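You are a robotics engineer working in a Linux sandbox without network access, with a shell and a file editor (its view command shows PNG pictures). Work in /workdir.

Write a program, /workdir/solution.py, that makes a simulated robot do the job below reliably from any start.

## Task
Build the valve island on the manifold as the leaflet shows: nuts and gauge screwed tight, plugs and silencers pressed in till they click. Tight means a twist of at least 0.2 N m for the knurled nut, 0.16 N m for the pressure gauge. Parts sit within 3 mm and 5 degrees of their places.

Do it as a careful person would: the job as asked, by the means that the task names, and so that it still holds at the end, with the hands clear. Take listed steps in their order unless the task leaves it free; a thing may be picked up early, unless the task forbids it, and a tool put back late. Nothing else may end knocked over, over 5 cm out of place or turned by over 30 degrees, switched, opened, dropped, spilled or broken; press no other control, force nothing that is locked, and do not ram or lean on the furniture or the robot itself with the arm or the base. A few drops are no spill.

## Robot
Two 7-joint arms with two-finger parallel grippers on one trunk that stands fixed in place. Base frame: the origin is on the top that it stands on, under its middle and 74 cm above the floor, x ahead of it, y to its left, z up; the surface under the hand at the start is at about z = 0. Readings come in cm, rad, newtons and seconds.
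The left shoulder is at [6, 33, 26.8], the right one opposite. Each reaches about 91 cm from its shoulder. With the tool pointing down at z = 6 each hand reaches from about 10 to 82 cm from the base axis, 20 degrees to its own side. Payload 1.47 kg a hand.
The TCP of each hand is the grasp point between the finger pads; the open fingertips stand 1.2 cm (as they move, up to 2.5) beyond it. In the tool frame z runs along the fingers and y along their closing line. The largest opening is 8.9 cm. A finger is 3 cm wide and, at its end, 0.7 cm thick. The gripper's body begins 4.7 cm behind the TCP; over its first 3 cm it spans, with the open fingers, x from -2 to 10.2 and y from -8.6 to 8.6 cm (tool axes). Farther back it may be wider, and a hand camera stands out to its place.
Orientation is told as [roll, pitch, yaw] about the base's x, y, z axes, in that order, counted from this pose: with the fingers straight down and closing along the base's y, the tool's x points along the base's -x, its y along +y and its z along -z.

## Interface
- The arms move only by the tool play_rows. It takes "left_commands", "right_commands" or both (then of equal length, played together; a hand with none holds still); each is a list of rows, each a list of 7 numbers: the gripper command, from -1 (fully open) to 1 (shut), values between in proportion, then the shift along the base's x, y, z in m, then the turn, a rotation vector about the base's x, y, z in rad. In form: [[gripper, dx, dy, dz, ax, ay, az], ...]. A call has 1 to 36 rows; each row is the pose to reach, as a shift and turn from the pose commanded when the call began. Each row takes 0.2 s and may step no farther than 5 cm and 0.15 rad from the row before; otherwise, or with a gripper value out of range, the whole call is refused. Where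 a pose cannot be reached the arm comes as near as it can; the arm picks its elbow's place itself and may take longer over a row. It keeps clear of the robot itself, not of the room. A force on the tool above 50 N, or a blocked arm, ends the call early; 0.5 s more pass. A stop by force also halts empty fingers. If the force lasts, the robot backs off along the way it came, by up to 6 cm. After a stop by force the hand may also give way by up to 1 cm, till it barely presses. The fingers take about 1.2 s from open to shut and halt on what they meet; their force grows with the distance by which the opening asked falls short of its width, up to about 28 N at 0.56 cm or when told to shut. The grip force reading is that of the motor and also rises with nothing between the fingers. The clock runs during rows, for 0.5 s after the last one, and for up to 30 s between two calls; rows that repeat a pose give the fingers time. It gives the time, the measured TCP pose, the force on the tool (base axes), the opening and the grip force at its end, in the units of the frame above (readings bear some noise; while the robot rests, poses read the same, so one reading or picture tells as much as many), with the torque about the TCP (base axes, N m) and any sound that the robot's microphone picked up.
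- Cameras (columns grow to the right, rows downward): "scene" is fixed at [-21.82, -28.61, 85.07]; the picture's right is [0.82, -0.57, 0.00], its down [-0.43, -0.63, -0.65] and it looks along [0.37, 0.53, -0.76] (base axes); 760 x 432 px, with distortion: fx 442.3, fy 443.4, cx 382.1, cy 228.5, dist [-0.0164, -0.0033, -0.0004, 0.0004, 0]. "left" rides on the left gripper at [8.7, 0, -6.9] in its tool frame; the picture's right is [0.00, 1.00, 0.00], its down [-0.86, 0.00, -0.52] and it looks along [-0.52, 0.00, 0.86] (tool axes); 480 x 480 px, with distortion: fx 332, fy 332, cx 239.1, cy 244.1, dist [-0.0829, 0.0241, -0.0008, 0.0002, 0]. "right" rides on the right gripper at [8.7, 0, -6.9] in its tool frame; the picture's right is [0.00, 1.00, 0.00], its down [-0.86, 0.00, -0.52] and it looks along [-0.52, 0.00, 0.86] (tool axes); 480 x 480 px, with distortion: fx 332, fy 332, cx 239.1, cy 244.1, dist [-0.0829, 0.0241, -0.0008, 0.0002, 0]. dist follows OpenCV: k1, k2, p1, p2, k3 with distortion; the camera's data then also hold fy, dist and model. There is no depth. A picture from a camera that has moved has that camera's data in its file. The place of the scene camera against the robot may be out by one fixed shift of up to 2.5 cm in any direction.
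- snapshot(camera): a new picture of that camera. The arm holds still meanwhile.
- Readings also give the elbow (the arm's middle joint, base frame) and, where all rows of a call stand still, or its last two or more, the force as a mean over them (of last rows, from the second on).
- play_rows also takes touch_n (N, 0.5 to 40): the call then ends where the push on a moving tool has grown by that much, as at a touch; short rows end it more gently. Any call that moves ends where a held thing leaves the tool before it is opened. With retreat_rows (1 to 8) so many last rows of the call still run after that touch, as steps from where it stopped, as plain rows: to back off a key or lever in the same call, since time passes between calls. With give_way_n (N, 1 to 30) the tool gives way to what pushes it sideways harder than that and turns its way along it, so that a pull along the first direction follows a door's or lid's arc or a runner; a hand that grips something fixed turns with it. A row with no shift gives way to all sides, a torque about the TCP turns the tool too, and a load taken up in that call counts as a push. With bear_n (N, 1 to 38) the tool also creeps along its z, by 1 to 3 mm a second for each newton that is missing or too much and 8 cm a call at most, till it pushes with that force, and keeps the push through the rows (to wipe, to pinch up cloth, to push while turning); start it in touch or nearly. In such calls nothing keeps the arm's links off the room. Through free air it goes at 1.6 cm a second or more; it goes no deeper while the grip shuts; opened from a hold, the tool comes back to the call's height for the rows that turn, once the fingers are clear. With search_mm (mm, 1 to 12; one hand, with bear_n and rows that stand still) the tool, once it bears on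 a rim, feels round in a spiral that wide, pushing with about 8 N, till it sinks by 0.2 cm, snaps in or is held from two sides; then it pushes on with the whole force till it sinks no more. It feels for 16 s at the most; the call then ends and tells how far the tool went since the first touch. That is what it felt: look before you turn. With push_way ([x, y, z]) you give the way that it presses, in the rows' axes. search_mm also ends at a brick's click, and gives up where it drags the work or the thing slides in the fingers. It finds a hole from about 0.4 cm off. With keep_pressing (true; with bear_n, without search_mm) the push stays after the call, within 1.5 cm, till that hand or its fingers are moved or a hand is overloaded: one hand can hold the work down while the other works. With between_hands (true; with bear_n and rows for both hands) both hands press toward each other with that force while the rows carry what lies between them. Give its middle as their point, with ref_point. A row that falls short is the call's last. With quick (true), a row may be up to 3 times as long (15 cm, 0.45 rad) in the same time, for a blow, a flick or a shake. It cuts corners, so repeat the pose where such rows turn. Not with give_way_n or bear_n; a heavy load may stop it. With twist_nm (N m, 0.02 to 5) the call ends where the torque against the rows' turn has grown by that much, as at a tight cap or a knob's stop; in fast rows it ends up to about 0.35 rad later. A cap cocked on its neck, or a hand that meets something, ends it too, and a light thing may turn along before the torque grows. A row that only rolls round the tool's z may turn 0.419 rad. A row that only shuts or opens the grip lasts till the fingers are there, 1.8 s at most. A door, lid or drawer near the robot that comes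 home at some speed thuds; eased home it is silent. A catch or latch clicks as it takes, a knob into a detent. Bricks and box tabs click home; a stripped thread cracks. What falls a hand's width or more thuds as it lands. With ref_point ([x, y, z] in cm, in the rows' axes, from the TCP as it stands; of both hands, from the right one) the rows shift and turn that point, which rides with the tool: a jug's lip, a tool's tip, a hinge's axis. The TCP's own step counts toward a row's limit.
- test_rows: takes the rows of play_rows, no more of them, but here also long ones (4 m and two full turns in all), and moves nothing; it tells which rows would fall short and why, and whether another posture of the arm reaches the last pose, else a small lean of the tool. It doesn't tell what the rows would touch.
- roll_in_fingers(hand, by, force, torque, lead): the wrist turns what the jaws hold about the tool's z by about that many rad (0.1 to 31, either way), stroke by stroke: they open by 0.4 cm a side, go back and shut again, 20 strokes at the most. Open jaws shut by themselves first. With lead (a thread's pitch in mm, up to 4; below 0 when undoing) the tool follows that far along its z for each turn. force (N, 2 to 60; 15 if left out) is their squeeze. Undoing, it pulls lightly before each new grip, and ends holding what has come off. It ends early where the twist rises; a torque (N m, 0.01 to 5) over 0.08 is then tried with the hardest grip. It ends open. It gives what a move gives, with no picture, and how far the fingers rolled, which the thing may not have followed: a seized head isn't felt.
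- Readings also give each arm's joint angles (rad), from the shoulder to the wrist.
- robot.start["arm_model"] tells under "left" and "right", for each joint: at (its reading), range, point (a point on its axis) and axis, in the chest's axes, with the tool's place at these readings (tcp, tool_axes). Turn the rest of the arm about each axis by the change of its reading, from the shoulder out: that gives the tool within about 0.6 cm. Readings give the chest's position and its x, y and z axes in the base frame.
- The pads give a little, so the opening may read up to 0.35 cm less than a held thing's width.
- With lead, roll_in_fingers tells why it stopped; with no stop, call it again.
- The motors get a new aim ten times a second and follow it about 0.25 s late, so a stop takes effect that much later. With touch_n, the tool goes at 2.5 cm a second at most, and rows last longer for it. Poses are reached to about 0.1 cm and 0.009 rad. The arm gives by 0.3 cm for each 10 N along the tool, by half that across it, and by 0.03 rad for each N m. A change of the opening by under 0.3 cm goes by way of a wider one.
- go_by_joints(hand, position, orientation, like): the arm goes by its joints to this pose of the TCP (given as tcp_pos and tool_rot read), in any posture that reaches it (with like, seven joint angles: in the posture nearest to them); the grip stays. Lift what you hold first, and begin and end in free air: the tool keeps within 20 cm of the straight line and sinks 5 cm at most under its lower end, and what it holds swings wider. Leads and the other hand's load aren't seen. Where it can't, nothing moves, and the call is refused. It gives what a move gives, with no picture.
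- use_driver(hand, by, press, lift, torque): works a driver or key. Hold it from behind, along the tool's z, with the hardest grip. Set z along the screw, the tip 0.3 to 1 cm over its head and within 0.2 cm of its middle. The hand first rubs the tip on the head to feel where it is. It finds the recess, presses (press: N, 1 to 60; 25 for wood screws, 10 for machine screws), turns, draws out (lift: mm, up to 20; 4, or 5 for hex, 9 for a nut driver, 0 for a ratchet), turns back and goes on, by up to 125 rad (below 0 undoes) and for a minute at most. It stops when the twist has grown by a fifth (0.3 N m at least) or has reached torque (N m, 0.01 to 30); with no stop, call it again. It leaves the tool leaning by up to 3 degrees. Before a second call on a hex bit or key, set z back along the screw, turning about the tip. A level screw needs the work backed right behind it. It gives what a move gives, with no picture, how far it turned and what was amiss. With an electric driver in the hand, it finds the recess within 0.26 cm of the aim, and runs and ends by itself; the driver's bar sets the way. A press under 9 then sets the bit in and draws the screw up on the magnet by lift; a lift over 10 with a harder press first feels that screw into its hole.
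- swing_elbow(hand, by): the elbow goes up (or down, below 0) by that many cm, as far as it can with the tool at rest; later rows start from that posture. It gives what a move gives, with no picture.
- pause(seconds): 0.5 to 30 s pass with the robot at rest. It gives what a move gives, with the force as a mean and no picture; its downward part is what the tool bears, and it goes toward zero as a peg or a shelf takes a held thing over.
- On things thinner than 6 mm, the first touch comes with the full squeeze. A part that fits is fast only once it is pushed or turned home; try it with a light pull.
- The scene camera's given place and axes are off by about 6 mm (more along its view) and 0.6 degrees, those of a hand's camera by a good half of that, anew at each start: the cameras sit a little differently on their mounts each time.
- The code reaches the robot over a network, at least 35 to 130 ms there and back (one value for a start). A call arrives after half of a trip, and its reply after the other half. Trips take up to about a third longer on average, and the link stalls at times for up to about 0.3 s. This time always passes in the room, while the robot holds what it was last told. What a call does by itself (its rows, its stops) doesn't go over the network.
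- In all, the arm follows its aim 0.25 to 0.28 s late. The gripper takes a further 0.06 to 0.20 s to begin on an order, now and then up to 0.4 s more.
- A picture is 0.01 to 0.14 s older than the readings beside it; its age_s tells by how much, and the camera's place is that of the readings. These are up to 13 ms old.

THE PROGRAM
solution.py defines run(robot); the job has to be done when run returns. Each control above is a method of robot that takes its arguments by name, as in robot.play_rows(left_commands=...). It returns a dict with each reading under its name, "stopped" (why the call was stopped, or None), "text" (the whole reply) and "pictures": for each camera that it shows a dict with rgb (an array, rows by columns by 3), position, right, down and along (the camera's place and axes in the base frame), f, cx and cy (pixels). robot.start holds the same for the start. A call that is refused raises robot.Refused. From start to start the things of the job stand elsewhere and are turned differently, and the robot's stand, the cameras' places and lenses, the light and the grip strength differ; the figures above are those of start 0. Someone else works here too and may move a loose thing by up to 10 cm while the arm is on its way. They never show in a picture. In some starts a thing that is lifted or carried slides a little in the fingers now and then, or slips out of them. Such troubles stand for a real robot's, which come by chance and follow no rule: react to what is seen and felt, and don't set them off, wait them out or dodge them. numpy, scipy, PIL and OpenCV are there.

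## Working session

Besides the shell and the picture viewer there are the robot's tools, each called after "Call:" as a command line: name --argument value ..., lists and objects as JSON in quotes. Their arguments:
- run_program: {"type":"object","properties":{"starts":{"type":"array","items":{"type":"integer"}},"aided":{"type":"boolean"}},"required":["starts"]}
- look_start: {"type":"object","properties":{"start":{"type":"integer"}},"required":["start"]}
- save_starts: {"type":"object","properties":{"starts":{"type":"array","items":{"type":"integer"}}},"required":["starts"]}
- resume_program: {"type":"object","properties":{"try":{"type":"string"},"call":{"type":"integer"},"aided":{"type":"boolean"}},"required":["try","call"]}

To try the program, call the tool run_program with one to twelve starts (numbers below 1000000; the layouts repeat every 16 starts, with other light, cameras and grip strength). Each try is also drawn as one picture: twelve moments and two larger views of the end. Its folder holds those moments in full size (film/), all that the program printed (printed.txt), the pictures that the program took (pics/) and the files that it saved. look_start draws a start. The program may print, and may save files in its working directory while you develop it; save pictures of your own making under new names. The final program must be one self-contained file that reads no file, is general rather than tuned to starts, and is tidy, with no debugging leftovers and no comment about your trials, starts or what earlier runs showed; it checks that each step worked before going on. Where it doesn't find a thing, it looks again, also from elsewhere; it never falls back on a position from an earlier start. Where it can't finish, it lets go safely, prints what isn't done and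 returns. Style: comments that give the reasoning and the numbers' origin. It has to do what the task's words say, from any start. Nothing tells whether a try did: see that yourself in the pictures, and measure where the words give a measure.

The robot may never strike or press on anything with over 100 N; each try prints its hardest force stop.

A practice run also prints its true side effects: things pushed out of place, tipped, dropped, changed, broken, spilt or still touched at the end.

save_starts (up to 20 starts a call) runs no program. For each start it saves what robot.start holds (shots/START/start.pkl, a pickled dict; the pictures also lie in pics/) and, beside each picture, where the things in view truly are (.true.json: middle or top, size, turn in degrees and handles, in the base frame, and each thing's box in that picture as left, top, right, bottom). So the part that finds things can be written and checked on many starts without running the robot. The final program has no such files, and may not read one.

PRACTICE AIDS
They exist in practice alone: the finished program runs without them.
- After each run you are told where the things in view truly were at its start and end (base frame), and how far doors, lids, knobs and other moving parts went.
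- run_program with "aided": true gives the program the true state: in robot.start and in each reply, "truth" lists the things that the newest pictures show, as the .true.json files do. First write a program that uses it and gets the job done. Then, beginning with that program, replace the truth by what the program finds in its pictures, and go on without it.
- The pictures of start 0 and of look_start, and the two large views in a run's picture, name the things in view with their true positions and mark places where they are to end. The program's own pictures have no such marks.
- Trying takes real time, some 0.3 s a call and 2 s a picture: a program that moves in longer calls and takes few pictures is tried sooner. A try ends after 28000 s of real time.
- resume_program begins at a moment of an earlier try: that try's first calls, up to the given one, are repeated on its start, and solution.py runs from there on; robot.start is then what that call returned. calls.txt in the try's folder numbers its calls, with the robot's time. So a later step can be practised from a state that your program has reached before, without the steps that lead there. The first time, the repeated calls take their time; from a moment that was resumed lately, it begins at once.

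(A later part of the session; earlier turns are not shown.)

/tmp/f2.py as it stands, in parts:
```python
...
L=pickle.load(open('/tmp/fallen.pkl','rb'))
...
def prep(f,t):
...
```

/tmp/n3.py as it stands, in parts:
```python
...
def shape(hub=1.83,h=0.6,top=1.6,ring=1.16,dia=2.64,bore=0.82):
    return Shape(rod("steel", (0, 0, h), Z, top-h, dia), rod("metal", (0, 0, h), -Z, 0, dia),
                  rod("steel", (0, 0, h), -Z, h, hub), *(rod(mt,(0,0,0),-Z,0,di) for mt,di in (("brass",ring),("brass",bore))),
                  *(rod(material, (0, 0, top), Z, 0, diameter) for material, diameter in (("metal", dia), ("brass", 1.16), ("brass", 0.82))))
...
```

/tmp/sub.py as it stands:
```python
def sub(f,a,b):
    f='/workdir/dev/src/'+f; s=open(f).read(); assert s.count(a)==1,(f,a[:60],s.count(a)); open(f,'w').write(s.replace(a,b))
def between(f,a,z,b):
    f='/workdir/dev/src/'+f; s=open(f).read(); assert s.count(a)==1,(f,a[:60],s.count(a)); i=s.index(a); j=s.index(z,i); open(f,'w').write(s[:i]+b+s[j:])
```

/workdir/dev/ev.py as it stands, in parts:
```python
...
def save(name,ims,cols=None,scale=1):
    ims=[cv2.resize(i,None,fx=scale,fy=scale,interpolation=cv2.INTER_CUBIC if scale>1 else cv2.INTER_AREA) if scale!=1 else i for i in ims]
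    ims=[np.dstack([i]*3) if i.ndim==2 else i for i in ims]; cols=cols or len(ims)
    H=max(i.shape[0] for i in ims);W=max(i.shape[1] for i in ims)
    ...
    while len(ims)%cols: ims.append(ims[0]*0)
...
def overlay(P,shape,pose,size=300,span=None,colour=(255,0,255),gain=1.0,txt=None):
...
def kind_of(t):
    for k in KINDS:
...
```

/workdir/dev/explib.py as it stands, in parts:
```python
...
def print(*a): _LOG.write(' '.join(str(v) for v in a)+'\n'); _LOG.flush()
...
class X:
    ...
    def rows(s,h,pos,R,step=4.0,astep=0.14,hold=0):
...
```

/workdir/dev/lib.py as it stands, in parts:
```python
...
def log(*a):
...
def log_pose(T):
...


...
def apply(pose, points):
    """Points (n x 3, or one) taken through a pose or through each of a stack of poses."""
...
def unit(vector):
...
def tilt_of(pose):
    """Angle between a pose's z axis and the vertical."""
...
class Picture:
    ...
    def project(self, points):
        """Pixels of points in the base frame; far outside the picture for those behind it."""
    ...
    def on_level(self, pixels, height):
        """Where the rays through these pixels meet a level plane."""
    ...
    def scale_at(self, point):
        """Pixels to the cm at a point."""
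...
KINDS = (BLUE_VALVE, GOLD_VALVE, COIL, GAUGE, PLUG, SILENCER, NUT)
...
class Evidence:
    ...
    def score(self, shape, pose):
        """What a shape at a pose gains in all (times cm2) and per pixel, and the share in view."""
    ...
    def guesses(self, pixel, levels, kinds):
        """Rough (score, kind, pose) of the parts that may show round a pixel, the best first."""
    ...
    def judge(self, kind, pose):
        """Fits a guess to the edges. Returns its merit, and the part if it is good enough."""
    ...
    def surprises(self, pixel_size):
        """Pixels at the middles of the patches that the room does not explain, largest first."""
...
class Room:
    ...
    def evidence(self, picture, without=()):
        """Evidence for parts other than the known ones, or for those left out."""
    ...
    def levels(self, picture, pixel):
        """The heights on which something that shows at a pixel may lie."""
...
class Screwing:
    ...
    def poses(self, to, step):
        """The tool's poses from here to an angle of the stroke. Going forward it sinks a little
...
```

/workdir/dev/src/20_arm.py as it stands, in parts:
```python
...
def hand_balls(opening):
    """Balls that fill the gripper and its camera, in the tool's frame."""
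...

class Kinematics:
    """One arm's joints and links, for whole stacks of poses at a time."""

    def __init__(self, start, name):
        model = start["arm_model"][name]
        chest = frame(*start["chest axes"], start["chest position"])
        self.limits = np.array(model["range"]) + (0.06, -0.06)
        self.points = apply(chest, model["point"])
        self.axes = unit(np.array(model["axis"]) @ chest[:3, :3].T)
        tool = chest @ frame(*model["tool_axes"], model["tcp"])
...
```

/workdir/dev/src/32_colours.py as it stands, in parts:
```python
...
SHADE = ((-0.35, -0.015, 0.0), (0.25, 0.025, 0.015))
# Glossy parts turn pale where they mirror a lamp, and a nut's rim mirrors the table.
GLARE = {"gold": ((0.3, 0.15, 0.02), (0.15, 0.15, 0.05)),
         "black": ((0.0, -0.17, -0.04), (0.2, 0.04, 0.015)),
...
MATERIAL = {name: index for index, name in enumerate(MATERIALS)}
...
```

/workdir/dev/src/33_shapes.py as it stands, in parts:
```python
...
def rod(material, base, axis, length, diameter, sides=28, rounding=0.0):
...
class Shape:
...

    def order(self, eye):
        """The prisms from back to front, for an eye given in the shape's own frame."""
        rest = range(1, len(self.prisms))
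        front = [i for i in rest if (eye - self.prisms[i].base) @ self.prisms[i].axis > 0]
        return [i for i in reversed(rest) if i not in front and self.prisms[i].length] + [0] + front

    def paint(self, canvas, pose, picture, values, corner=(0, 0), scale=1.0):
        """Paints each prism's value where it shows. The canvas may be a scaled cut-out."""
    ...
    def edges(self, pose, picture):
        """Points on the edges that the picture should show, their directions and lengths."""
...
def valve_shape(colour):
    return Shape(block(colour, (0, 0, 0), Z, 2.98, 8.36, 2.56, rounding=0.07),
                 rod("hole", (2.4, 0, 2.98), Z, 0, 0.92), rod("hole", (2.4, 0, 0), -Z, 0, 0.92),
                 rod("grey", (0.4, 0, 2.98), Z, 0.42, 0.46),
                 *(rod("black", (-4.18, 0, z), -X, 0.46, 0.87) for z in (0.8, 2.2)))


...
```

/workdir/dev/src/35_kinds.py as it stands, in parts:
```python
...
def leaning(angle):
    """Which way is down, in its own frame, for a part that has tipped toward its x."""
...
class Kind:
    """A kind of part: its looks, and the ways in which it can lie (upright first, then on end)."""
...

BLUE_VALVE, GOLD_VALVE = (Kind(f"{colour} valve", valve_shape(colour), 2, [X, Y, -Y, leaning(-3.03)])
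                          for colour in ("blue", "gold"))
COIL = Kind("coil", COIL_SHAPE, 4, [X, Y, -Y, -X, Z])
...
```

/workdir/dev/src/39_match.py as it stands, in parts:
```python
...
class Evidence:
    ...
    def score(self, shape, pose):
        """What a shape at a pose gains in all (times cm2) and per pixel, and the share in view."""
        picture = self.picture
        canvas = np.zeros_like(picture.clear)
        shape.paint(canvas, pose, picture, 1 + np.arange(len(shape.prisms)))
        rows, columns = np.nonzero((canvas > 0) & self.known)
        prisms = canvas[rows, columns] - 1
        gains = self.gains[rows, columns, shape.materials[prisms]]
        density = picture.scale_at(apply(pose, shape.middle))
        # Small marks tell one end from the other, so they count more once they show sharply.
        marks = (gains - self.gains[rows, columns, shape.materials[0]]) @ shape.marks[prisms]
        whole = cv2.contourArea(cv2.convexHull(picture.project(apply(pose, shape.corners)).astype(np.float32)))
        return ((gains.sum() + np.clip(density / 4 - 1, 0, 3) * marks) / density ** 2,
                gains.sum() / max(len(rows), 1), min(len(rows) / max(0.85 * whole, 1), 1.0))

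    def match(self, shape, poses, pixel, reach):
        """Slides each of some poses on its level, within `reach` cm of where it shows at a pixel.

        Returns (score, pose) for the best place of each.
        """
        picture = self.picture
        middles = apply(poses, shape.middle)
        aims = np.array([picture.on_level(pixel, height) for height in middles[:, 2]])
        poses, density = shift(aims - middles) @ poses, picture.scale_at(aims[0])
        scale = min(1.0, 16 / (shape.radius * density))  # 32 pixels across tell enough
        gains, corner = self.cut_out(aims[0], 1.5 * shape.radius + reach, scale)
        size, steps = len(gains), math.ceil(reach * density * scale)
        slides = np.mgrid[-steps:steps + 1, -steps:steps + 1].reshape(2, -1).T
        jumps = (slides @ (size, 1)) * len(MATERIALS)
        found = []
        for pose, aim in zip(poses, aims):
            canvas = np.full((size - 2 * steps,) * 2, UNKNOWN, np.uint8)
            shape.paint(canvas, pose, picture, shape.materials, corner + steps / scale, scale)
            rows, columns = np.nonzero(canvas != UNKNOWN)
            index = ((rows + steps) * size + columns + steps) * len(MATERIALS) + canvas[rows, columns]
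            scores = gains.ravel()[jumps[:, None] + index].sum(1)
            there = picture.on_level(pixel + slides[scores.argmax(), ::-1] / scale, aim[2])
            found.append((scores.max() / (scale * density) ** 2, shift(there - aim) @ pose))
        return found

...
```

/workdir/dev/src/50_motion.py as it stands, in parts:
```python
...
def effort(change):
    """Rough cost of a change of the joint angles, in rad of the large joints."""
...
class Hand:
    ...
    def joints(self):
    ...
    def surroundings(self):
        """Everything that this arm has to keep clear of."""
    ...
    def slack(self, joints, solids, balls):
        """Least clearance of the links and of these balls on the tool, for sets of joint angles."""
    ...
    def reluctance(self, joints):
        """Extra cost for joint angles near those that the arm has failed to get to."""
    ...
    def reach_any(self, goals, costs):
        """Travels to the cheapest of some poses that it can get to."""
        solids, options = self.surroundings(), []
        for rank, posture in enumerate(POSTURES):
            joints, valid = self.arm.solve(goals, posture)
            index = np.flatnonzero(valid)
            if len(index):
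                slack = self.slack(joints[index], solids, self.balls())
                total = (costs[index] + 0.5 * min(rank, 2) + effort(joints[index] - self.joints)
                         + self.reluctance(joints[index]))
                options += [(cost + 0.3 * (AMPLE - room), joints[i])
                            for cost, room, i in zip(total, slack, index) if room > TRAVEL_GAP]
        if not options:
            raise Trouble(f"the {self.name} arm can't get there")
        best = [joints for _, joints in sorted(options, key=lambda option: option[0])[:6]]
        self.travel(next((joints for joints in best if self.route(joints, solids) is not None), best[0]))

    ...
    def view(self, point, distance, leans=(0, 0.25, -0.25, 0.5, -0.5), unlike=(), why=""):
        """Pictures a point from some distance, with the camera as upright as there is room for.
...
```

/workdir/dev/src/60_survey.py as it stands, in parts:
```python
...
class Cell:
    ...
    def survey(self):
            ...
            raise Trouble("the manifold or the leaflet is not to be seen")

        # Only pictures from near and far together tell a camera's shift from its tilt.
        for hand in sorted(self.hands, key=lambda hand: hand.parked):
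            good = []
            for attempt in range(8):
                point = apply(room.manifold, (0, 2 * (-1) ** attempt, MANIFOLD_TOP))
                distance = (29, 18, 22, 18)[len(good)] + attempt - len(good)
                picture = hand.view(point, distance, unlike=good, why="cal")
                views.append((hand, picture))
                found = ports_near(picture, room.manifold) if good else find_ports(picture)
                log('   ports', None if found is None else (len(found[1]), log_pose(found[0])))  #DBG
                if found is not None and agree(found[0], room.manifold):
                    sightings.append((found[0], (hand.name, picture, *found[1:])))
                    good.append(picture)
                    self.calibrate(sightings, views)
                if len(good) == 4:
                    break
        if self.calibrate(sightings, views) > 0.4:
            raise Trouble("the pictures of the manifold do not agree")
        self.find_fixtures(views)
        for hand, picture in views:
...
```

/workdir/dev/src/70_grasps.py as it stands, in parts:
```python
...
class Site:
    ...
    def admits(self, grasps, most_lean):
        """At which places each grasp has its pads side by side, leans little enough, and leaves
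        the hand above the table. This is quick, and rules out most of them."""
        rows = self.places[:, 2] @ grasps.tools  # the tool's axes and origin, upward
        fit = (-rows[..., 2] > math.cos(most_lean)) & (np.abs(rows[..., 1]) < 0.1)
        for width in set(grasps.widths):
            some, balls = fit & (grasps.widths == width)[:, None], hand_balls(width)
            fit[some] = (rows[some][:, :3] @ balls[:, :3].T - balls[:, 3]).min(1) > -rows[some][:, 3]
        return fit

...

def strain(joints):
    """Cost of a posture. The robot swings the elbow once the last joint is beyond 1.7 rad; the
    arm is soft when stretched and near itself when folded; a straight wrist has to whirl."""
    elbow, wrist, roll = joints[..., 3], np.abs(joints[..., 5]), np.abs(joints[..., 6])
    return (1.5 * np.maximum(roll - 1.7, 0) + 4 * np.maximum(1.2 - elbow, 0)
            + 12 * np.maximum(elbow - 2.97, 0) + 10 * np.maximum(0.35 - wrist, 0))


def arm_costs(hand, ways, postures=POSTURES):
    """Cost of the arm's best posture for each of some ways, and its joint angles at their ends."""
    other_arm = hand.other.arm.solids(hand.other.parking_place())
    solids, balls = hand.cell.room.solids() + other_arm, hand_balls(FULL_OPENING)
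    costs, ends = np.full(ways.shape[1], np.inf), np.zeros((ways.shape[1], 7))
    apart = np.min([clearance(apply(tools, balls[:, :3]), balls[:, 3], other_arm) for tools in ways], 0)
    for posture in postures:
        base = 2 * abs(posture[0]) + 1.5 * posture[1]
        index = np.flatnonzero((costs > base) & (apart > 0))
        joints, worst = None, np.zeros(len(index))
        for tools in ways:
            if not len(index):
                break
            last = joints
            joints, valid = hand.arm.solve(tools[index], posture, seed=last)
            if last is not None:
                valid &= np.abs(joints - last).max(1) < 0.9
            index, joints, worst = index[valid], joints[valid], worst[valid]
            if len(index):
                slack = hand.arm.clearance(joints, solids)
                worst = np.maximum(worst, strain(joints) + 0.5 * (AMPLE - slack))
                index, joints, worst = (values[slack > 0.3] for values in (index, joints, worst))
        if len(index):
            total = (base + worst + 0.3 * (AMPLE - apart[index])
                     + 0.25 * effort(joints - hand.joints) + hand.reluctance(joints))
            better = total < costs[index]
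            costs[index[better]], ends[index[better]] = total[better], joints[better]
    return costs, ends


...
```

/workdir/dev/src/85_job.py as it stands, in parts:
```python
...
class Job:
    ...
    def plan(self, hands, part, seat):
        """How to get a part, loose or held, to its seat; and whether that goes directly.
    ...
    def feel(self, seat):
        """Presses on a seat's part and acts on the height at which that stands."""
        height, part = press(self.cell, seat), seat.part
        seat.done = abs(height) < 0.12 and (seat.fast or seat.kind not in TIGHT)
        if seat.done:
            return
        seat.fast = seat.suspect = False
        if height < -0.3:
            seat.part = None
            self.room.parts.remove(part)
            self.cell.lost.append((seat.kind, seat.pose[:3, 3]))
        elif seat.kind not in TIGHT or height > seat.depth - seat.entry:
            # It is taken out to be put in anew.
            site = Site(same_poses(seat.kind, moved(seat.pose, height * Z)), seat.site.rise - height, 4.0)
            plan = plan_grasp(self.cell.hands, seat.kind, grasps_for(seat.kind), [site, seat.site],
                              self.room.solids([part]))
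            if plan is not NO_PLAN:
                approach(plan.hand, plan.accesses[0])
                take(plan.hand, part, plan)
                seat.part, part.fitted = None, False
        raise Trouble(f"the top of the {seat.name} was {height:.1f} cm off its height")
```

```bash
cd /workdir; export OMP_NUM_THREADS=1 OPENBLAS_NUM_THREADS=1; grep -n "\.count\b" dev/src/*.py | head; cat > /tmp/p1.py <<'E'
import sys; sys.path.insert(0,'/tmp')
from sub import *
# posture costs
sub('20_arm.py','''class Kinematics:
    """One arm's joints''','''def cramp(joints):
    """Cost of an arm folded so tightly, or leaning so far back, that the robot may refuse it."""
    return 12 * np.maximum(joints[..., 3] - 2.97, 0) + 8 * np.maximum(-1.0 - joints[..., 1], 0)


class Kinematics:
    """One arm's joints''')
between('70_grasps.py','def strain(joints):','def arm_costs','''def strain(joints):
    """Cost of a posture to work in. The robot swings the elbow once the last joint is beyond
    1.7 rad; the arm is soft when stretched; a straight wrist has to whirl."""
    elbow, wrist, roll = joints[..., 3], np.abs(joints[..., 5]), np.abs(joints[..., 6])
    return (cramp(joints) + 1.5 * np.maximum(roll - 1.7, 0) + 4 * np.maximum(1.2 - elbow, 0)
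            + 10 * np.maximum(0.35 - wrist, 0))


''')
sub('50_motion.py','''        """Travels to the cheapest of some poses that it can get to."""
        solids, options = self.surroundings(), []
''','''        """Travels to the cheapest of some poses that leave the fingers room to open and shut."""
        solids, options = self.surroundings(), []
        balls = np.vstack([self.balls()] + [hand_balls(opening) for opening in (0.0, 3.0, 6.0)])
''')
sub('50_motion.py','''                slack = self.slack(joints[index], solids, self.balls())
                total = (costs[index] + 0.5 * min(rank, 2) + effort(joints[index] - self.joints)
                         + self.reluctance(joints[index]))''','''                slack = self.slack(joints[index], solids, balls)
                total = (costs[index] + 0.5 * min(rank, 2) + effort(joints[index] - self.joints)
                         + cramp(joints[index]) + self.reluctance(joints[index]))''')
sub('60_survey.py','''                picture = hand.view(point, distance, unlike=good, why="cal")
''','''                try:
                    picture = hand.view(point, distance, unlike=good, why="cal")
                except Trouble:
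                    log('no view', traceback.format_exc()[-150:])  #DBG
                    continue
''')
# looks
sub('32_colours.py','''# Glossy parts turn pale where they mirror a lamp, and a nut's rim mirrors the table.
GLARE = {"gold": ((0.3, 0.15, 0.02), (0.15, 0.15, 0.05)),''','''# Glossy parts and labels turn pale where they face a lamp, and a nut's rim mirrors the table.
GLARE = {"gold": ((0.3, 0.15, 0.02), (0.15, 0.15, 0.05)),
         "label": ((0.2, -0.13, -0.03), (0.2, 0.035, 0.02)),''')
sub('33_shapes.py','''rod("hole", (2.4, 0, 2.98), Z, 0, 0.92), rod("hole", (2.4, 0, 0), -Z, 0, 0.92),
''','''rod("hole", (2.4, 0, 2.98), Z, 0, 0.92), rod("hole", (2.4, 0, 0), -Z, 0, 0.92),
                 rod("hole", (-2.6, 0, 0), -Z, 0, 0.85),
''')
sub('33_shapes.py','''    def order(self, eye):''','''    def materials_at(self, pose):
        """Polished metal is light where it faces up and dark where it faces sideways."""
        metal, steel = MATERIAL["metal"], MATERIAL["steel"]
        swapped = np.isin(self.materials, (metal, steel)) & (abs(pose[2, 2]) < 0.2)
        return np.where(swapped, metal + steel - self.materials, self.materials)

    def order(self, eye):''')
sub('39_match.py','''        gains = self.gains[rows, columns, shape.materials[prisms]]
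''','''        materials = shape.materials_at(pose)
        gains = self.gains[rows, columns, materials[prisms]]
''')
sub('39_match.py','self.gains[rows, columns, shape.materials[0]]) @','self.gains[rows, columns, materials[0]]) @')
sub('39_match.py','shape.paint(canvas, pose, picture, shape.materials, corner + steps / scale, scale)','shape.paint(canvas, pose, picture, materials, corner + steps / scale, scale)')
sub('39_match.py','''        found = []
        for pose, aim in zip(poses, aims):''','''        found, materials = [], shape.materials_at(poses[0])
        for pose, aim in zip(poses, aims):''')
sub('35_kinds.py','''BLUE_VALVE, GOLD_VALVE = (Kind(f"{colour} valve", valve_shape(colour), 2, [X, Y, -Y, leaning(-3.03)])
                          for colour in ("blue", "gold"))''','''# An upside-down valve rests on its pin, and on its front edge or on one of its long edges.
VALVE_DOWNS = [X, Y, -Y, leaning(-3.03), unit((0, 0.43, 1)), unit((0, -0.43, 1))]
BLUE_VALVE, GOLD_VALVE = (Kind(f"{colour} valve", valve_shape(colour), 2, VALVE_DOWNS)
                          for colour in ("blue", "gold"))''')
sub('70_grasps.py','(np.abs(rows[..., 1]) < 0.1)','(np.abs(rows[..., 1]) < 0.45)')
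sub('85_job.py','''                seat.part, part.fitted = None, False
''','''                seat.part, part.fitted, plan.hand.sure = None, False, False
''')
sub('85_job.py','# It is taken out to be put in anew.','# It is taken out, to be set down and looked at before it is put in anew.')
E
python /tmp/p1.py; python dev/build.py lib; python /tmp/f2.py
```

```text
dev/src/35_kinds.py:13:        self.name, self.shape, self.count, self.round = name, shape, count, round_
dev/src/70_grasps.py:53:    rows, groups, body = [], itertools.count(1, 3), kind.solid(np.eye(4), 0.3)
/workdir/dev/lib.py 2743 lines
('blue valve', 90, 1.3) near 18/18  | mid 7/7 
('blue valve', 90, 4.5) near 3/9 pos:157 pos:166 pos:167 pos:210 pos:264 pos:395 | mid 2/3 none:168
('blue valve', 175, 1.7) near 4/5 tilt:209 | mid 0/2 tilt:207 tilt:293
('coil', 90, 1.4) near 15/16 tilt:198 | mid 4/4  | far 1/1 
('coil', 90, 3.8) near 9/13 none:21 none:23 pos:27 tilt:29
('gold valve', 40, 4.4) near 0/3 none:267 tilt:271 none:273 | mid 0/2 tilt:266 none:272 | far 0/2 none:268 none:270
('gold valve', 90, 1.3) near 4/4  | mid 4/4 
('gold valve', 90, 4.5) near 2/4 nosurp:312 none:437
('gold valve', 155, 1.7) near 3/3  | mid 1/1 
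('gold valve', 175, 1.7) near 3/4 tilt:435 | mid 0/1 tilt:432
('nut', 35, 1.1) near 0/3 tilt:322 none:324 none:326 | mid 0/2 tilt:320 tilt:330 | far 0/2 tilt:321 tilt:329
('nut', 60, 1.1) near 1/1  | mid 1/1 
('nut', 90, 1.2) near 8/10 KIND:219 KIND:452 | mid 3/5 KIND:251 KIND:376 | far 3/5 KIND:222 KIND:377
('nut', 90, 3.2) near 1/3 none:442 none:444 | mid 3/3  | far 2/2 
('nut', 180, 0.8) near 9/9  | mid 8/8  | far 2/2 
('plug', 35, 1.1) near 16/16  | mid 8/10 none:95 nosurp:228 | far 5/7 tilt:52 tilt:203
('plug', 70, 1.4) near 0/3 none:418 none:419 none:420 | mid 0/3 none:415 tilt:417 none:426 | far 0/2 tilt:422 tilt:425
('plug', 90, 1.1) near 28/31 pos:468 pos:472 pos:474 | mid 7/10 pos:456 pos:458 pos:470 | far 15/17 tilt:460 pos:462
('plug', 90, 1.6) near 2/3 pos:340 | mid 3/3 
('plug', 90, 1.8) near 12/14 none:81 none:83 | far 6/6 
('plug', 90, 3.1) near 0/1 none:283 | mid 1/1 
('silencer', 90, 0.8) near 6/7 none:427 | mid 4/4  | far 1/1 
```

```bash
cd /workdir; export OMP_NUM_THREADS=1 OPENBLAS_NUM_THREADS=1; cat > /tmp/f4.py <<'E'
import sys; sys.path.insert(0,'/workdir/dev'); sys.path.insert(0,'/tmp')
from f2 import *
import lib
ims=[]
verbose='-v' in sys.argv
for i in map(int,[a for a in sys.argv[1:] if a!='-v']):
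    f,t,dist=L[i]; R,P=prep(f,t); pos=np.array(t['centre']); px=P.project(pos); k=kind_of(t)
    ev=R.evidence(P); size=1/P.scale_at(P.on_level(P.centre,2.0))
    S=[s for s in ev.surprises(size) if np.linalg.norm(s-px)*size<k.shape.radius+.3]; s=S[0] if S else px
    G=ev.guesses(s,R.levels(P,s),KINDS)
    J=[]
    for sc,kk,T in G[:10]:
        m,p=ev.judge(kk,T); pose=p.pose if p else T; J.append((m,kk,pose,p,sc))
    J.sort(key=lambda j:-j[0])
    if verbose:
        print(i,t['name'],t['tilt'],pos,'den %.0f'%P.scale_at(pos))
        for m,kk,pose,p,sc in J[:5]: print('    %.1f (g%.1f)'%(m,sc),kk.name,log_pose(pose),'off',apply(pose,kk.shape.middle)-pos,None if p is None else np.array(p.quality), np.array(ev.score(kk.shape,pose)))
    for m,kk,pose,p,sc in J[:2]: ims.append(overlay(P,kk.shape,pose,260,span=(1.3*k.shape.radius+.6)*P.scale_at(pos),gain=1.3,txt='%d %s %.0f m%.1f %s'%(i,kk.name,math.degrees(tilt_of(pose)),m,'' if p else 'REJ')))
save('/tmp/a.png',ims,6)
E
rm -f /tmp/a.png; python /tmp/f4.py 157 166 210 264 437 209 435 198 21 23 219 452 442 427 81 -v | cut -c1-170
```

```text
157 blue lift valve 90 [36.1  8.   4.5] den 18
    113.6 (g87.3) blue valve [34.84  4.04  1.28] yaw 52.6 tilt 90.0 off [-2.75 -3.11 -3.22] [3.39 1.   0.53] [87.08  3.39  1.  ]
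    108.6 (g90.3) blue valve [32.03  5.26  1.28] yaw 52.6 tilt 90.0 off [-2.86 -3.95 -3.22] [3.46 1.   0.47] [87.37  3.46  1.  ]
    107.5 (g99.9) blue valve [34.12  5.2  -0.  ] yaw 52.6 tilt 0.0 off [-2.12 -2.98 -2.8 ] [3.4  1.   0.45] [75.43  3.4   1.  ]
    94.8 (g83.0) blue valve [33.65  4.58 -0.  ] yaw -127.5 tilt 0.0 off [-2.31 -3.24 -2.8 ] [3.05 1.   0.42] [63.86  3.05  1.  ]
    89.5 (g82.9) blue valve [33.87  4.7   3.24] yaw 45.0 tilt 156.7 off [-2.87 -2.99 -2.82] None [83.88  3.16  1.  ]
166 blue lift valve 90 [36.   8.   4.5] den 18
    113.3 (g87.9) blue valve [34.74  4.09  1.28] yaw 51.7 tilt 90.0 off [-2.74 -3.03 -3.22] [3.39 1.   0.52] [87.06  3.39  1.  ]
    108.8 (g99.8) blue valve [34.05  5.28  0.  ] yaw 51.7 tilt 0.0 off [-2.09 -2.9  -2.8 ] [3.42 1.   0.46] [75.84  3.42  1.  ]
    98.3 (g89.0) blue valve [32.32  6.23  1.28] yaw 45.0 tilt 90.0 off [-2.64 -3.13 -3.22] None [89.16  3.46  1.  ]
    82.7 (g72.4) blue valve [32.31  6.23  1.28] yaw -135.0 tilt 90.0 off [-2.32 -2.81 -3.22] None [74.9   2.99  1.  ]
    81.3 (g81.8) blue valve [33.02  5.48  3.24] yaw 45.0 tilt 156.7 off [-2.66 -3.16 -2.82] None [83.12  3.16  1.  ]
210 blue lift valve 90 [15.9 78.1  4.5] den 18
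    103.0 (g90.8) blue valve [20.41 79.95  1.28] yaw -173.8 tilt 90.0 off [ 4.92  0.18 -3.22] [3.47 1.   0.39] [88.05  3.47  1.  ]
    99.4 (g91.8) blue valve [20.68 76.15  1.28] yaw 173.8 tilt 90.0 off [ 5.19 -0.28 -3.22] [3.47 1.   0.4 ] [88.    3.47  1.  ]
    95.2 (g87.9) blue valve [20.59 78.43  3.24] yaw 180.0 tilt 156.7 off [ 4.92 -0.34 -2.82] None [88.67  3.23  1.  ]
    85.8 (g87.5) blue valve [20.58 77.72  3.24] yaw 180.0 tilt 156.7 off [ 4.91  0.29 -2.82] None [88.06  3.21  1.  ]
    81.3 (g103.5) blue valve [19.64 78.07 -0.  ] yaw 180.0 tilt 0.0 off [ 3.97 -0.03 -2.8 ] None [78.95  3.51  1.  ]
264 blue lift valve 90 [10.2 75.5  4.5] den 18
    113.6 (g93.8) blue valve [ 4.91 76.81  1.28] yaw -2.1 tilt 90.0 off [-5.59 -0.38 -3.22] [3.51 1.   0.51] [88.06  3.51  1.  ]
    101.7 (g93.2) blue valve [ 5.2  73.76  1.28] yaw 0.0 tilt 90.0 off [-5.23 -0.04 -3.22] None [90.47  3.55  1.  ]
    100.0 (g100.6) blue valve [ 7.01 75.22 -0.  ] yaw 0.0 tilt 0.0 off [-3.42 -0.28 -2.8 ] None [77.61  3.42  1.  ]
    94.6 (g85.3) blue valve [ 5.99 75.49  3.43] yaw -1.8 tilt 173.6 off [-4.25 -0.01 -2.79] [3.63 1.   0.41] [80.59  3.63  1.  ]
    93.3 (g90.2) blue valve [ 5.63 74.5   3.24] yaw 0.0 tilt 156.7 off [-4.8  -0.33 -2.82] None [92.41  3.26  1.  ]
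437 gold stroke valve 90 [50.  45.7  4.5] den 16
    86.9 (g86.0) gold valve [51.27 49.24  1.28] yaw -90.0 tilt 90.0 off [-0.43  3.77 -3.22] None [82.44  3.07  1.  ]
    84.8 (g83.8) gold valve [48.48 49.24  1.28] yaw -90.0 tilt 90.0 off [ 0.18  3.77 -3.22] None [84.54  3.16  1.  ]
    83.4 (g87.2) gold valve [49.5  48.62 -0.  ] yaw -82.8 tilt 0.0 off [-0.53  3.15 -2.8 ] [2.95 1.   0.4 ] [61.66  2.95  1.  ]
    79.0 (g75.3) gold valve [49.89 48.94 -0.  ] yaw 90.0 tilt 0.0 off [-0.11  3.01 -2.8 ] None [65.34  2.73  1.  ]
    76.4 (g63.5) gold valve [51.31 47.75  1.28] yaw 90.0 tilt 90.0 off [-0.39  1.82 -3.22] None [60.15  2.25  1.  ]
209 blue lift valve 173 [52.1 50.6  1.7] den 18
    133.0 (g97.0) blue valve [52.35 50.6  -0.  ] yaw -19.3 tilt 0.0 off [ 0.03  0.08 -0.  ] [3.75 1.   0.56] [93.3   3.75  1.  ]
    130.1 (g78.2) blue valve [52.15 50.61  3.43] yaw -20.1 tilt 173.6 off [0.02 0.02 0.01] [3.78 1.   0.86] [92.33  3.78  1.  ]
    109.8 (g77.5) blue valve [51.78 49.31  1.28] yaw -20.7 tilt 90.0 off [ 0.07  0.38 -0.42] [3.12 1.   0.45] [91.14  3.12  1.  ]
    109.2 (g91.2) blue valve [52.67 50.48 -0.  ] yaw 160.7 tilt 0.0 off [ 0.79 -0.19 -0.  ] [3.6  1.   0.53] [77.22  3.6   1.  ]
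    106.9 (g78.3) blue valve [52.71 51.86  1.28] yaw -19.3 tilt 90.0 off [-0.17 -0.27 -0.42] [3.05 1.   0.44] [89.15  3.05  1.  ]
435 gold stroke valve 173 [50.  46.   1.7] den 17
    131.6 (g104.7) gold valve [49.95 46.15 -0.  ] yaw 90.2 tilt 0.0 off [-0.04 -0.08 -0.  ] [3.64 1.   0.69] [82.16  3.64  1.  ]
    116.8 (g100.6) gold valve [49.95 46.37 -0.  ] yaw -89.7 tilt 0.0 off [-0.05  0.6  -0.  ] [3.61 1.   0.66] [74.49  3.61  1.  ]
    110.7 (g79.8) gold valve [49.98 46.12  3.43] yaw 89.5 tilt 173.6 off [-0.02  0.08  0.01] [3.65 1.   0.77] [78.23  3.65  1.  ]
    110.1 (g87.7) gold valve [48.63 46.16  1.28] yaw 90.1 tilt 90.0 off [ 0.33 -0.07 -0.42] [3.07 1.   0.47] [89.8   3.07  1.  ]
    103.2 (g84.2) gold valve [51.26 46.17  1.28] yaw 90.1 tilt 90.0 off [-0.44 -0.06 -0.42] [2.99 1.   0.42] [87.17  2.99  1.  ]
198 black coil 90 [34.  20.1  1.4] den 20
    112.0 (g66.0) coil [34.01 20.12  2.75] yaw 134.9 tilt 180.0 off [ 0.01  0.02 -0.02] [3.1  1.   0.87] [70.58  3.1   1.  ]
    107.3 (g69.3) coil [33.07 19.14  1.4 ] yaw -44.8 tilt 90.0 off [ 0.04  0.02 -0.  ] [3.2  1.   0.61] [78.41  3.2   1.  ]
    104.8 (g62.8) coil [34.   20.12  2.75] yaw -45.1 tilt 180.0 off [ 0.    0.02 -0.02] [3.01 1.   0.88] [62.69  3.01  1.  ]
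    104.3 (g69.3) coil [35.01 21.09  1.4 ] yaw -44.8 tilt 90.0 off [ 0.04  0.02 -0.  ] [3.17 1.   0.58] [77.72  3.17  1.  ]
    94.7 (g71.8) coil [34.   20.12  0.  ] yaw -45.1 tilt 0.0 off [ 0.    0.02 -0.02] [2.86 1.   0.78] [47.95  2.86  1.  ]
21 black coil 90 [18.  66.   3.8] den 20
    37.1 (g28.7) coil [16.46 69.26  2.75] yaw 90.0 tilt 180.0 off [-1.54  3.26 -2.42] None [30.13  1.43  0.91]
    33.7 (g34.5) coil [16.46 69.26  0.  ] yaw 90.0 tilt 0.0 off [-1.54  3.26 -2.42] None [26.71  1.39  0.91]
    33.4 (g29.2) coil [16.46 69.26  0.  ] yaw -90.0 tilt 0.0 off [-1.54  3.26 -2.42] None [26.67  1.31  0.91]
    33.0 (g34.1) gauge [16.22 67.34  3.88] yaw 180.0 tilt 180.0 off [-1.78  1.34 -1.86] None [35.04  2.36  1.  ]
    29.8 (g32.3) gauge [19.45 66.49  2.1 ] yaw 165.0 tilt 90.0 off [-0.43  0.99 -1.7 ] None [30.5   2.19  1.  ]
23 black coil 90 [18.  66.1  3.8] den 20
    31.5 (g27.3) coil [19.59 62.68  2.75] yaw -90.0 tilt 180.0 off [ 1.59 -3.42 -2.42] None [26.97  1.29  0.91]
    30.7 (g30.5) gauge [19.7  64.49  3.88] yaw 180.0 tilt 180.0 off [ 1.7  -1.61 -1.86] None [32.36  2.17  1.  ]
    26.3 (g25.3) coil [21.92 65.97  1.4 ] yaw 0.0 tilt 90.0 off [ 3.92 -1.5  -2.4 ] None [23.16  1.2   0.85]
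    23.8 (g26.1) coil [18.02 62.5   1.4 ] yaw -90.0 tilt 90.0 off [ 1.4 -3.6 -2.4] None [28.61  1.45  0.87]
    23.2 (g28.9) gauge [16.72 65.59  2.1 ] yaw -15.0 tilt 90.0 off [ 0.6  -1.01 -1.7 ] None [28.13  2.01  1.  ]
219 knurled nut 90 [37.6 58.3  1.2] den 17
    26.4 (g4.9) nut [37.61 59.1   1.32] yaw -87.9 tilt 90.0 off [ 0.04 -0.    0.12] [1.42 1.   0.69] [6.05 1.42 1.  ]
    15.7 (g9.4) silencer [37.62 58.13  0.  ] yaw 0.3 tilt 0.0 off [ 0.02 -0.17  1.03] [2.8  1.   0.41] [7.8 2.8 1. ]
    13.9 (g4.1) nut [37.66 57.54  1.32] yaw 92.9 tilt 90.0 off [0.02 0.04 0.12] [0.87 1.   0.44] [3.23 0.87 1.  ]
    8.3 (g4.2) nut [38.26 57.65  1.32] yaw 135.0 tilt 90.0 off [ 0.09 -0.09  0.12] None [3.98 1.02 1.  ]
    4.5 (g-0.4) nut [37.26 57.15  0.79] yaw 60.0 tilt 57.3 off [-0.01 -0.56  0.02] None [-4.14 -0.01  1.  ]
452 knurled nut 90 [17.6 74.   1.2] den 17
    24.9 (g4.0) nut [16.94 74.52  1.32] yaw -42.7 tilt 90.0 off [-0.07 -0.02  0.12] [1.05 1.   0.69] [4.45 1.05 1.  ]
    17.4 (g9.3) silencer [17.84 73.93  0.  ] yaw 1.2 tilt 0.0 off [ 0.24 -0.07  1.03] [2.82 1.   0.44] [7.91 2.82 1.  ]
    10.7 (g3.5) nut [18.71 74.18  1.32] yaw -162.4 tilt 90.0 off [ 0.35 -0.07  0.12] [0.69 1.   0.39] [2.87 0.69 1.  ]
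    7.3 (g3.8) nut [16.9  74.06  1.32] yaw 0.0 tilt 90.0 off [0.1  0.06 0.12] None [3.29 0.93 1.  ]
    3.0 (g-0.2) nut [18.64 73.79  0.79] yaw 180.0 tilt 57.3 off [ 0.36 -0.21  0.02] None [-2.86  0.04  1.  ]
442 knurled nut 90 [39.1 -3.7  3.2] den 19
    31.2 (g0.0) nut [38.97 -3.39  3.32] yaw -75.0 tilt 90.0 off [ 0.08 -0.46  0.12] None [15.91  0.2   1.  ]
    19.4 (g-0.3) nut [39.5  -4.6   3.32] yaw 120.0 tilt 90.0 off [-0.   -0.21  0.12] None [15.91  0.15  0.93]
    15.0 (g-2.0) nut [38.93 -3.21  2.79] yaw 120.0 tilt 57.3 off [-0.51  1.07  0.02] None [ 9.53 -0.44  0.71]
    3.7 (g-1.3) nut [37.73 -1.7   2.79] yaw 30.0 tilt 57.3 off [-0.79  2.34  0.02] None [-0.37 -0.2   0.51]
    1.5 (g-1.9) nut [38.99 -1.36  2.79] yaw 180.0 tilt 57.3 off [-0.79  2.34  0.02] None [-1.45 -0.56  0.51]
427 white silencer 90 [ 43.1 -34.2   0.8] den 16
    11.8 (g6.6) silencer [ 43.23 -32.04   0.8 ] yaw -90.0 tilt 90.0 off [ 0.13 -0.07 -0.  ] None [6.53 1.13 1.  ]
    11.0 (g5.0) nut [ 44.03 -34.74   1.32] yaw 176.7 tilt 90.0 off [ 0.13 -0.5   0.52] [1.37 1.   0.38] [5.66 1.37 1.  ]
    6.4 (g5.0) nut [ 42.18 -34.56   1.32] yaw 0.0 tilt 90.0 off [-0.12 -0.36  0.52] None [5.55 1.32 1.  ]
    5.0 (g-1.8) silencer [ 43.18 -37.83   0.8 ] yaw 90.0 tilt 90.0 off [ 0.08 -1.4  -0.  ] None [-2.6  -0.47  1.  ]
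    0.5 (g-0.1) silencer [ 43.04 -36.42   0.  ] yaw 0.0 tilt 0.0 off [-0.06 -2.22  1.43] None [0.28 0.05 1.  ]
81 grey plug 90 [42.1  8.1  1.8] den 17
    34.2 (g6.0) plug [42.1   9.48  1.2 ] yaw -90.0 tilt 90.0 off [ 0.   -0.21 -0.06] None [10.58  0.82  1.  ]
    26.4 (g7.7) plug [42.1   5.73  1.2 ] yaw 90.0 tilt 90.0 off [ 0.   -0.79 -0.06] None [7.99 0.96 1.  ]
    20.4 (g7.4) plug [42.1   7.9   3.17] yaw -90.0 tilt 180.0 off [-0.    0.34 -0.22] None [7.94 0.92 1.  ]
    18.3 (g9.5) plug [42.1   7.81  3.17] yaw 90.0 tilt 180.0 off [ 0.   -0.83 -0.22] None [8.18 1.01 1.  ]
    10.8 (g7.5) plug [42.1   6.55  0.26] yaw 90.0 tilt 43.0 off [ 0.   -0.86 -0.02] None [7.16 1.   1.  ]
```

View /tmp/a.png

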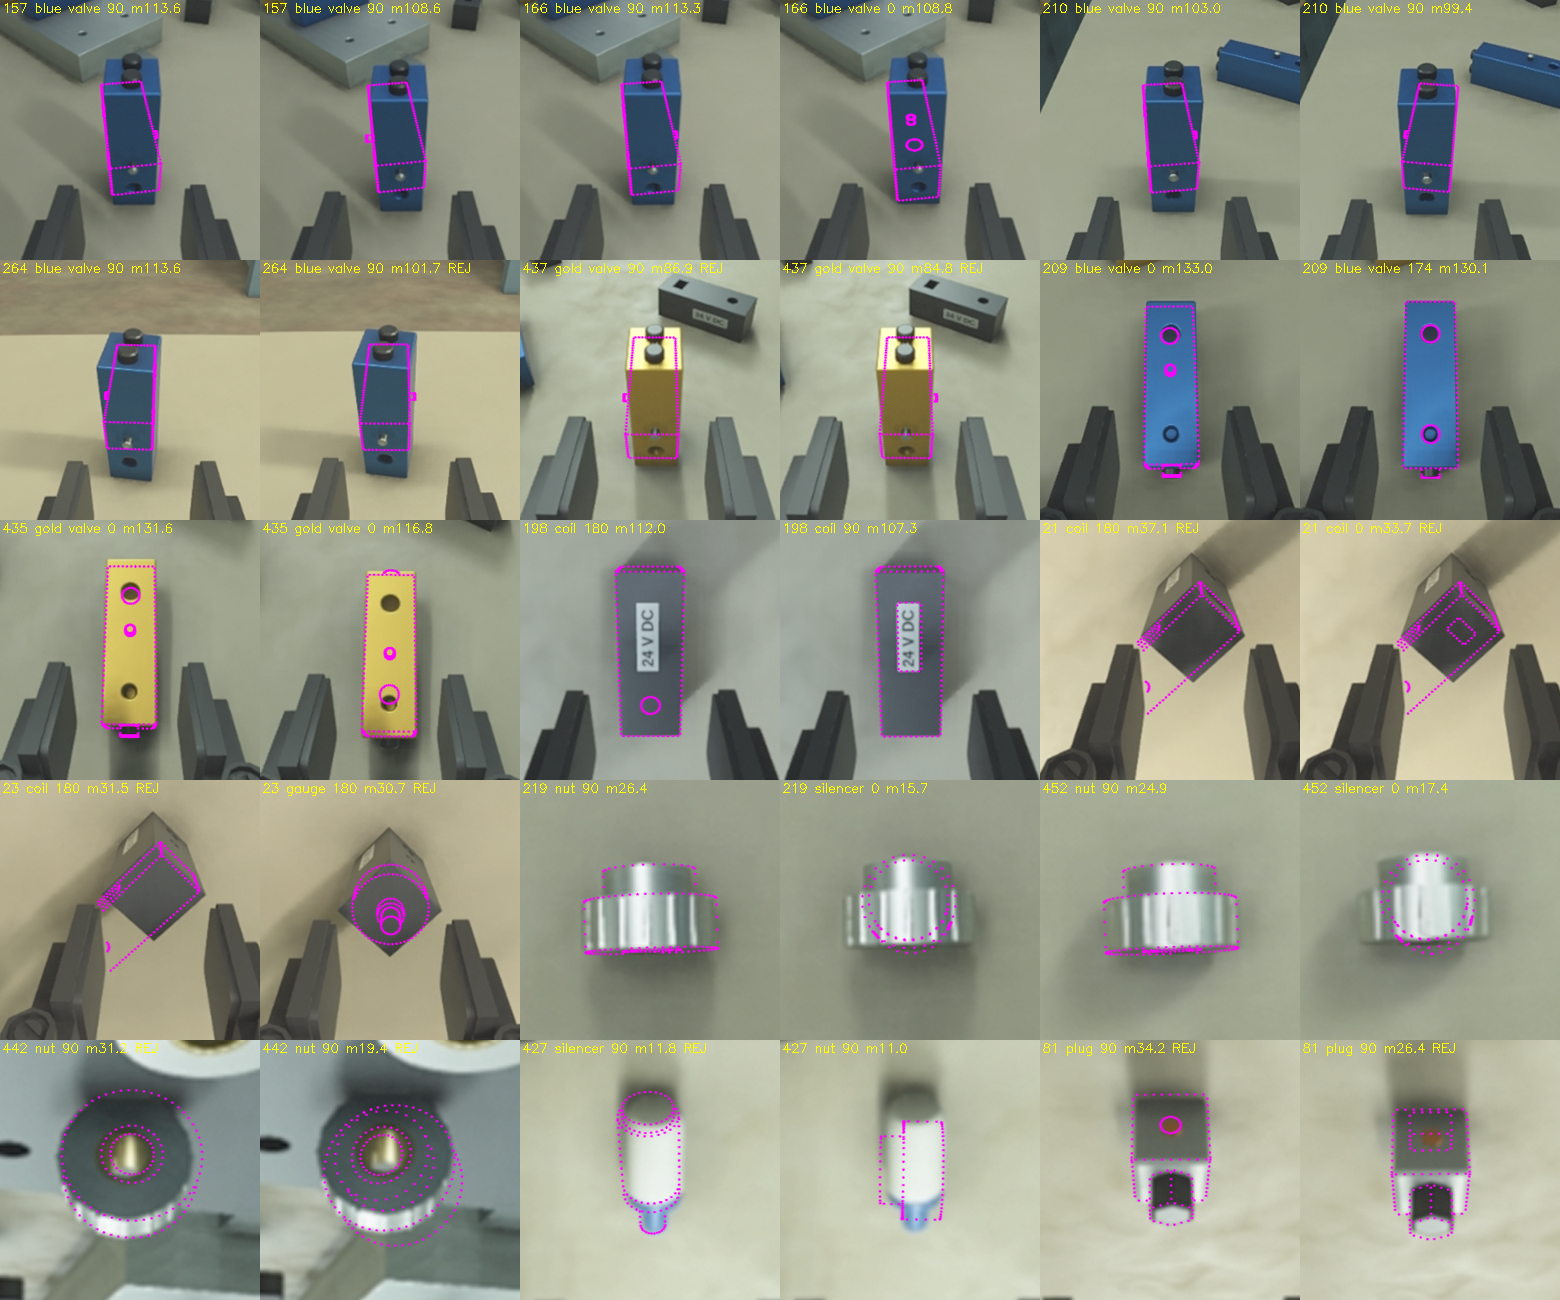

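```bash
cd /workdir; export OMP_NUM_THREADS=1 OPENBLAS_NUM_THREADS=1; cat /tmp/u2.py; cat /tmp/k4.py; (time python /tmp/u2.py) 2>&1 | tail -25 | cut -c1-200
```

```text
# identify on close-ups, at the picture's aim
import sys; sys.path.insert(0,'/workdir/dev')
from ev import *
from multiprocessing import Pool
def work(d):
    cv2.setNumThreads(1)
    R,Ps=pics_of(d,'p*_valve*,p*_coil*,p*_plug*,p*_nut*,p*_sil*,p*_gauge*,p*_other*'); out=[]
    for P in Ps:
        ev=R.evidence(P); px=P.centre; t=time.time()
        f=ev.identify(px,R.levels(P,px)); t=time.time()-t
        aim=apply(P.pose,(0,0,16 if P.f.endswith('2.pkl') else 18))
        tr=[t for t in P.truth if kind_of(t) and np.linalg.norm(t['centre']-aim)<2.5]
        out.append((P.f,None if f is None else (KINDS.index(f.kind),f.pose,f.quality),tr[0] if tr else None,t))
    return out
if __name__=='__main__':
    res=sum(Pool(2).map(work,DIRS),[]); pickle.dump(res,open('/tmp/u2.pkl','wb'))
    Q={}
    for f,g,t,dt in res:
        nm=os.path.dirname(f)[-2:]+':'+os.path.basename(f)[2:-4]
        if g: Q.setdefault(KINDS[g[0]].name,[]).append(g[2])
        if t is None: continue
        if g is None: print(nm,'NONE',t['name'],t['tilt']); continue
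        p=Part(KINDS[g[0]],g[1]); c=compare([p],[t])
        if c: print(nm,c[0],np.array(g[2]))
    for k,v in Q.items(): v=np.array(v); print(k,len(v),'mean',np.percentile(v[:,0],[0,10,50]),'share',v[:,1].min().round(2),'sup',np.percentile(v[:,2],[0,10,50]))
    print('time',np.mean([r[3] for r in res]))
# replay of the survey's seeing on saved pictures
import sys; sys.path.insert(0,'/workdir/dev')
from ev import *
from multiprocessing import Pool
import io
def work(d):
    cv2.setNumThreads(1); lib._LOG[0]=io.StringIO(); t=time.time()
    st=pickle.load(open(d+'/start.pkl','rb')); F=Stub(); F.start=st; c=Cell(F); R=c.room; H={h.name:h for h in c.hands}
    fs=[f for f in sorted(glob.glob(d+'/p[0-9]*.pkl'))]
    n=0
    while 'over' in fs[n] and n<6: n+=1
    over=fs[:n]; cal=[f for f in fs if 'cal' in f]; views=[]; sight=[]
    m0={h.name:h.mount for h in c.hands}
    for f in over:
        P=load(f,m0); h=H[P.hand]; h.balance(P); R.map_table(P); views.append((h,P)); found=find_ports(P)
        if found is not None: sight.append((found[0],(h.name,P,*found[1:])))
    if not sight: return d[-2:]+' no ports'
    c.calibrate(sight,views); c.find_fixtures(views)
    if R.leaflet is None or R.plate is None: return d[-2:]+' NO FIXTURE '+str([l for l in lib._LOG[0].getvalue().split('\n') if 'fixture' in l])[:300]
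    if os.path.exists(d+'/room.pkl'):
        r=pickle.load(open(d+'/room.pkl','rb')); R.manifold=r[0]
        for h in c.hands: h.mount=r[6][h.name]
        for h,P in views: P.pose=P.tool@h.mount
    for f in cal:
        P=load(f,{h.name:h.mount for h in c.hands}); H[P.hand].balance(P); views.append((H[P.hand],P))
    c.find_fixtures(views)
    for h,P in views: log("pic",os.path.basename(P.f)); P.hide(P.hidden); h.balance(P); R.observe(P)
    Ps=[P for _,P in views]; L=lib._LOG[0].getvalue(); open('/tmp/obs%s.txt'%d.split('start')[1],'w').write(L)
    cc=[x for x in compare(R.parts,[t for t in all_truth(Ps)]) if not (x.startswith('extra') and x.split()[1] in('silencer','gauge') and x.endswith('t0'))]
    sup=[l.split()[3] for l in L.split('\n') if 'fixture support' in l]
    return '%s %.0fs leaf %s %.2f sup %s %s %s'%(d.split('start')[1],time.time()-t,R.leaflet[:2,3]-R.manifold[:2,3],yaw_of(R.leaflet),sup,[sum(p.kind is k for p in R.parts) for k in KINDS],cc)
if __name__=='__main__':
    D=sorted(sum([glob.glob('/workdir/runs/'+a) for a in sys.argv[1:]],[]))
    print('\n'.join(Pool(2).map(work,D,1)))
32:23_other2 NONE white silencer 0
34:24_coil NONE black coil 0
38:16_plug2 NONE grey plug 90
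39:29_valve NONE gold stroke valve 0
40:32_coil BAD coil as coil e[ 0.07 -0.08 -0.02] dyaw 0 tilt 180/0 [3.64 1.   0.83]
plug 70 mean [1.53 2.51 3.06] share 0.72 sup [0.46 0.56 0.7 ]
nut 60 mean [0.38 1.57 2.47] share 1.0 sup [0.59 0.71 0.84]
silencer 41 mean [1.42 2.24 3.19] share 0.52 sup [0.4  0.56 0.68]
gauge 26 mean [1.56 2.31 2.89] share 0.64 sup [0.44 0.61 0.78]
blue valve 39 mean [2.64 2.85 3.3 ] share 0.7 sup [0.49 0.66 0.9 ]
gold valve 39 mean [1.65 2.93 3.53] share 0.51 sup [0.4  0.57 0.84]
coil 63 mean [2.34 2.74 3.3 ] share 1.0 sup [0.74 0.83 0.92]
time 0.4543164975113339

real	2m2.953s
user	3m33.077s
sys	0m1.857s
```

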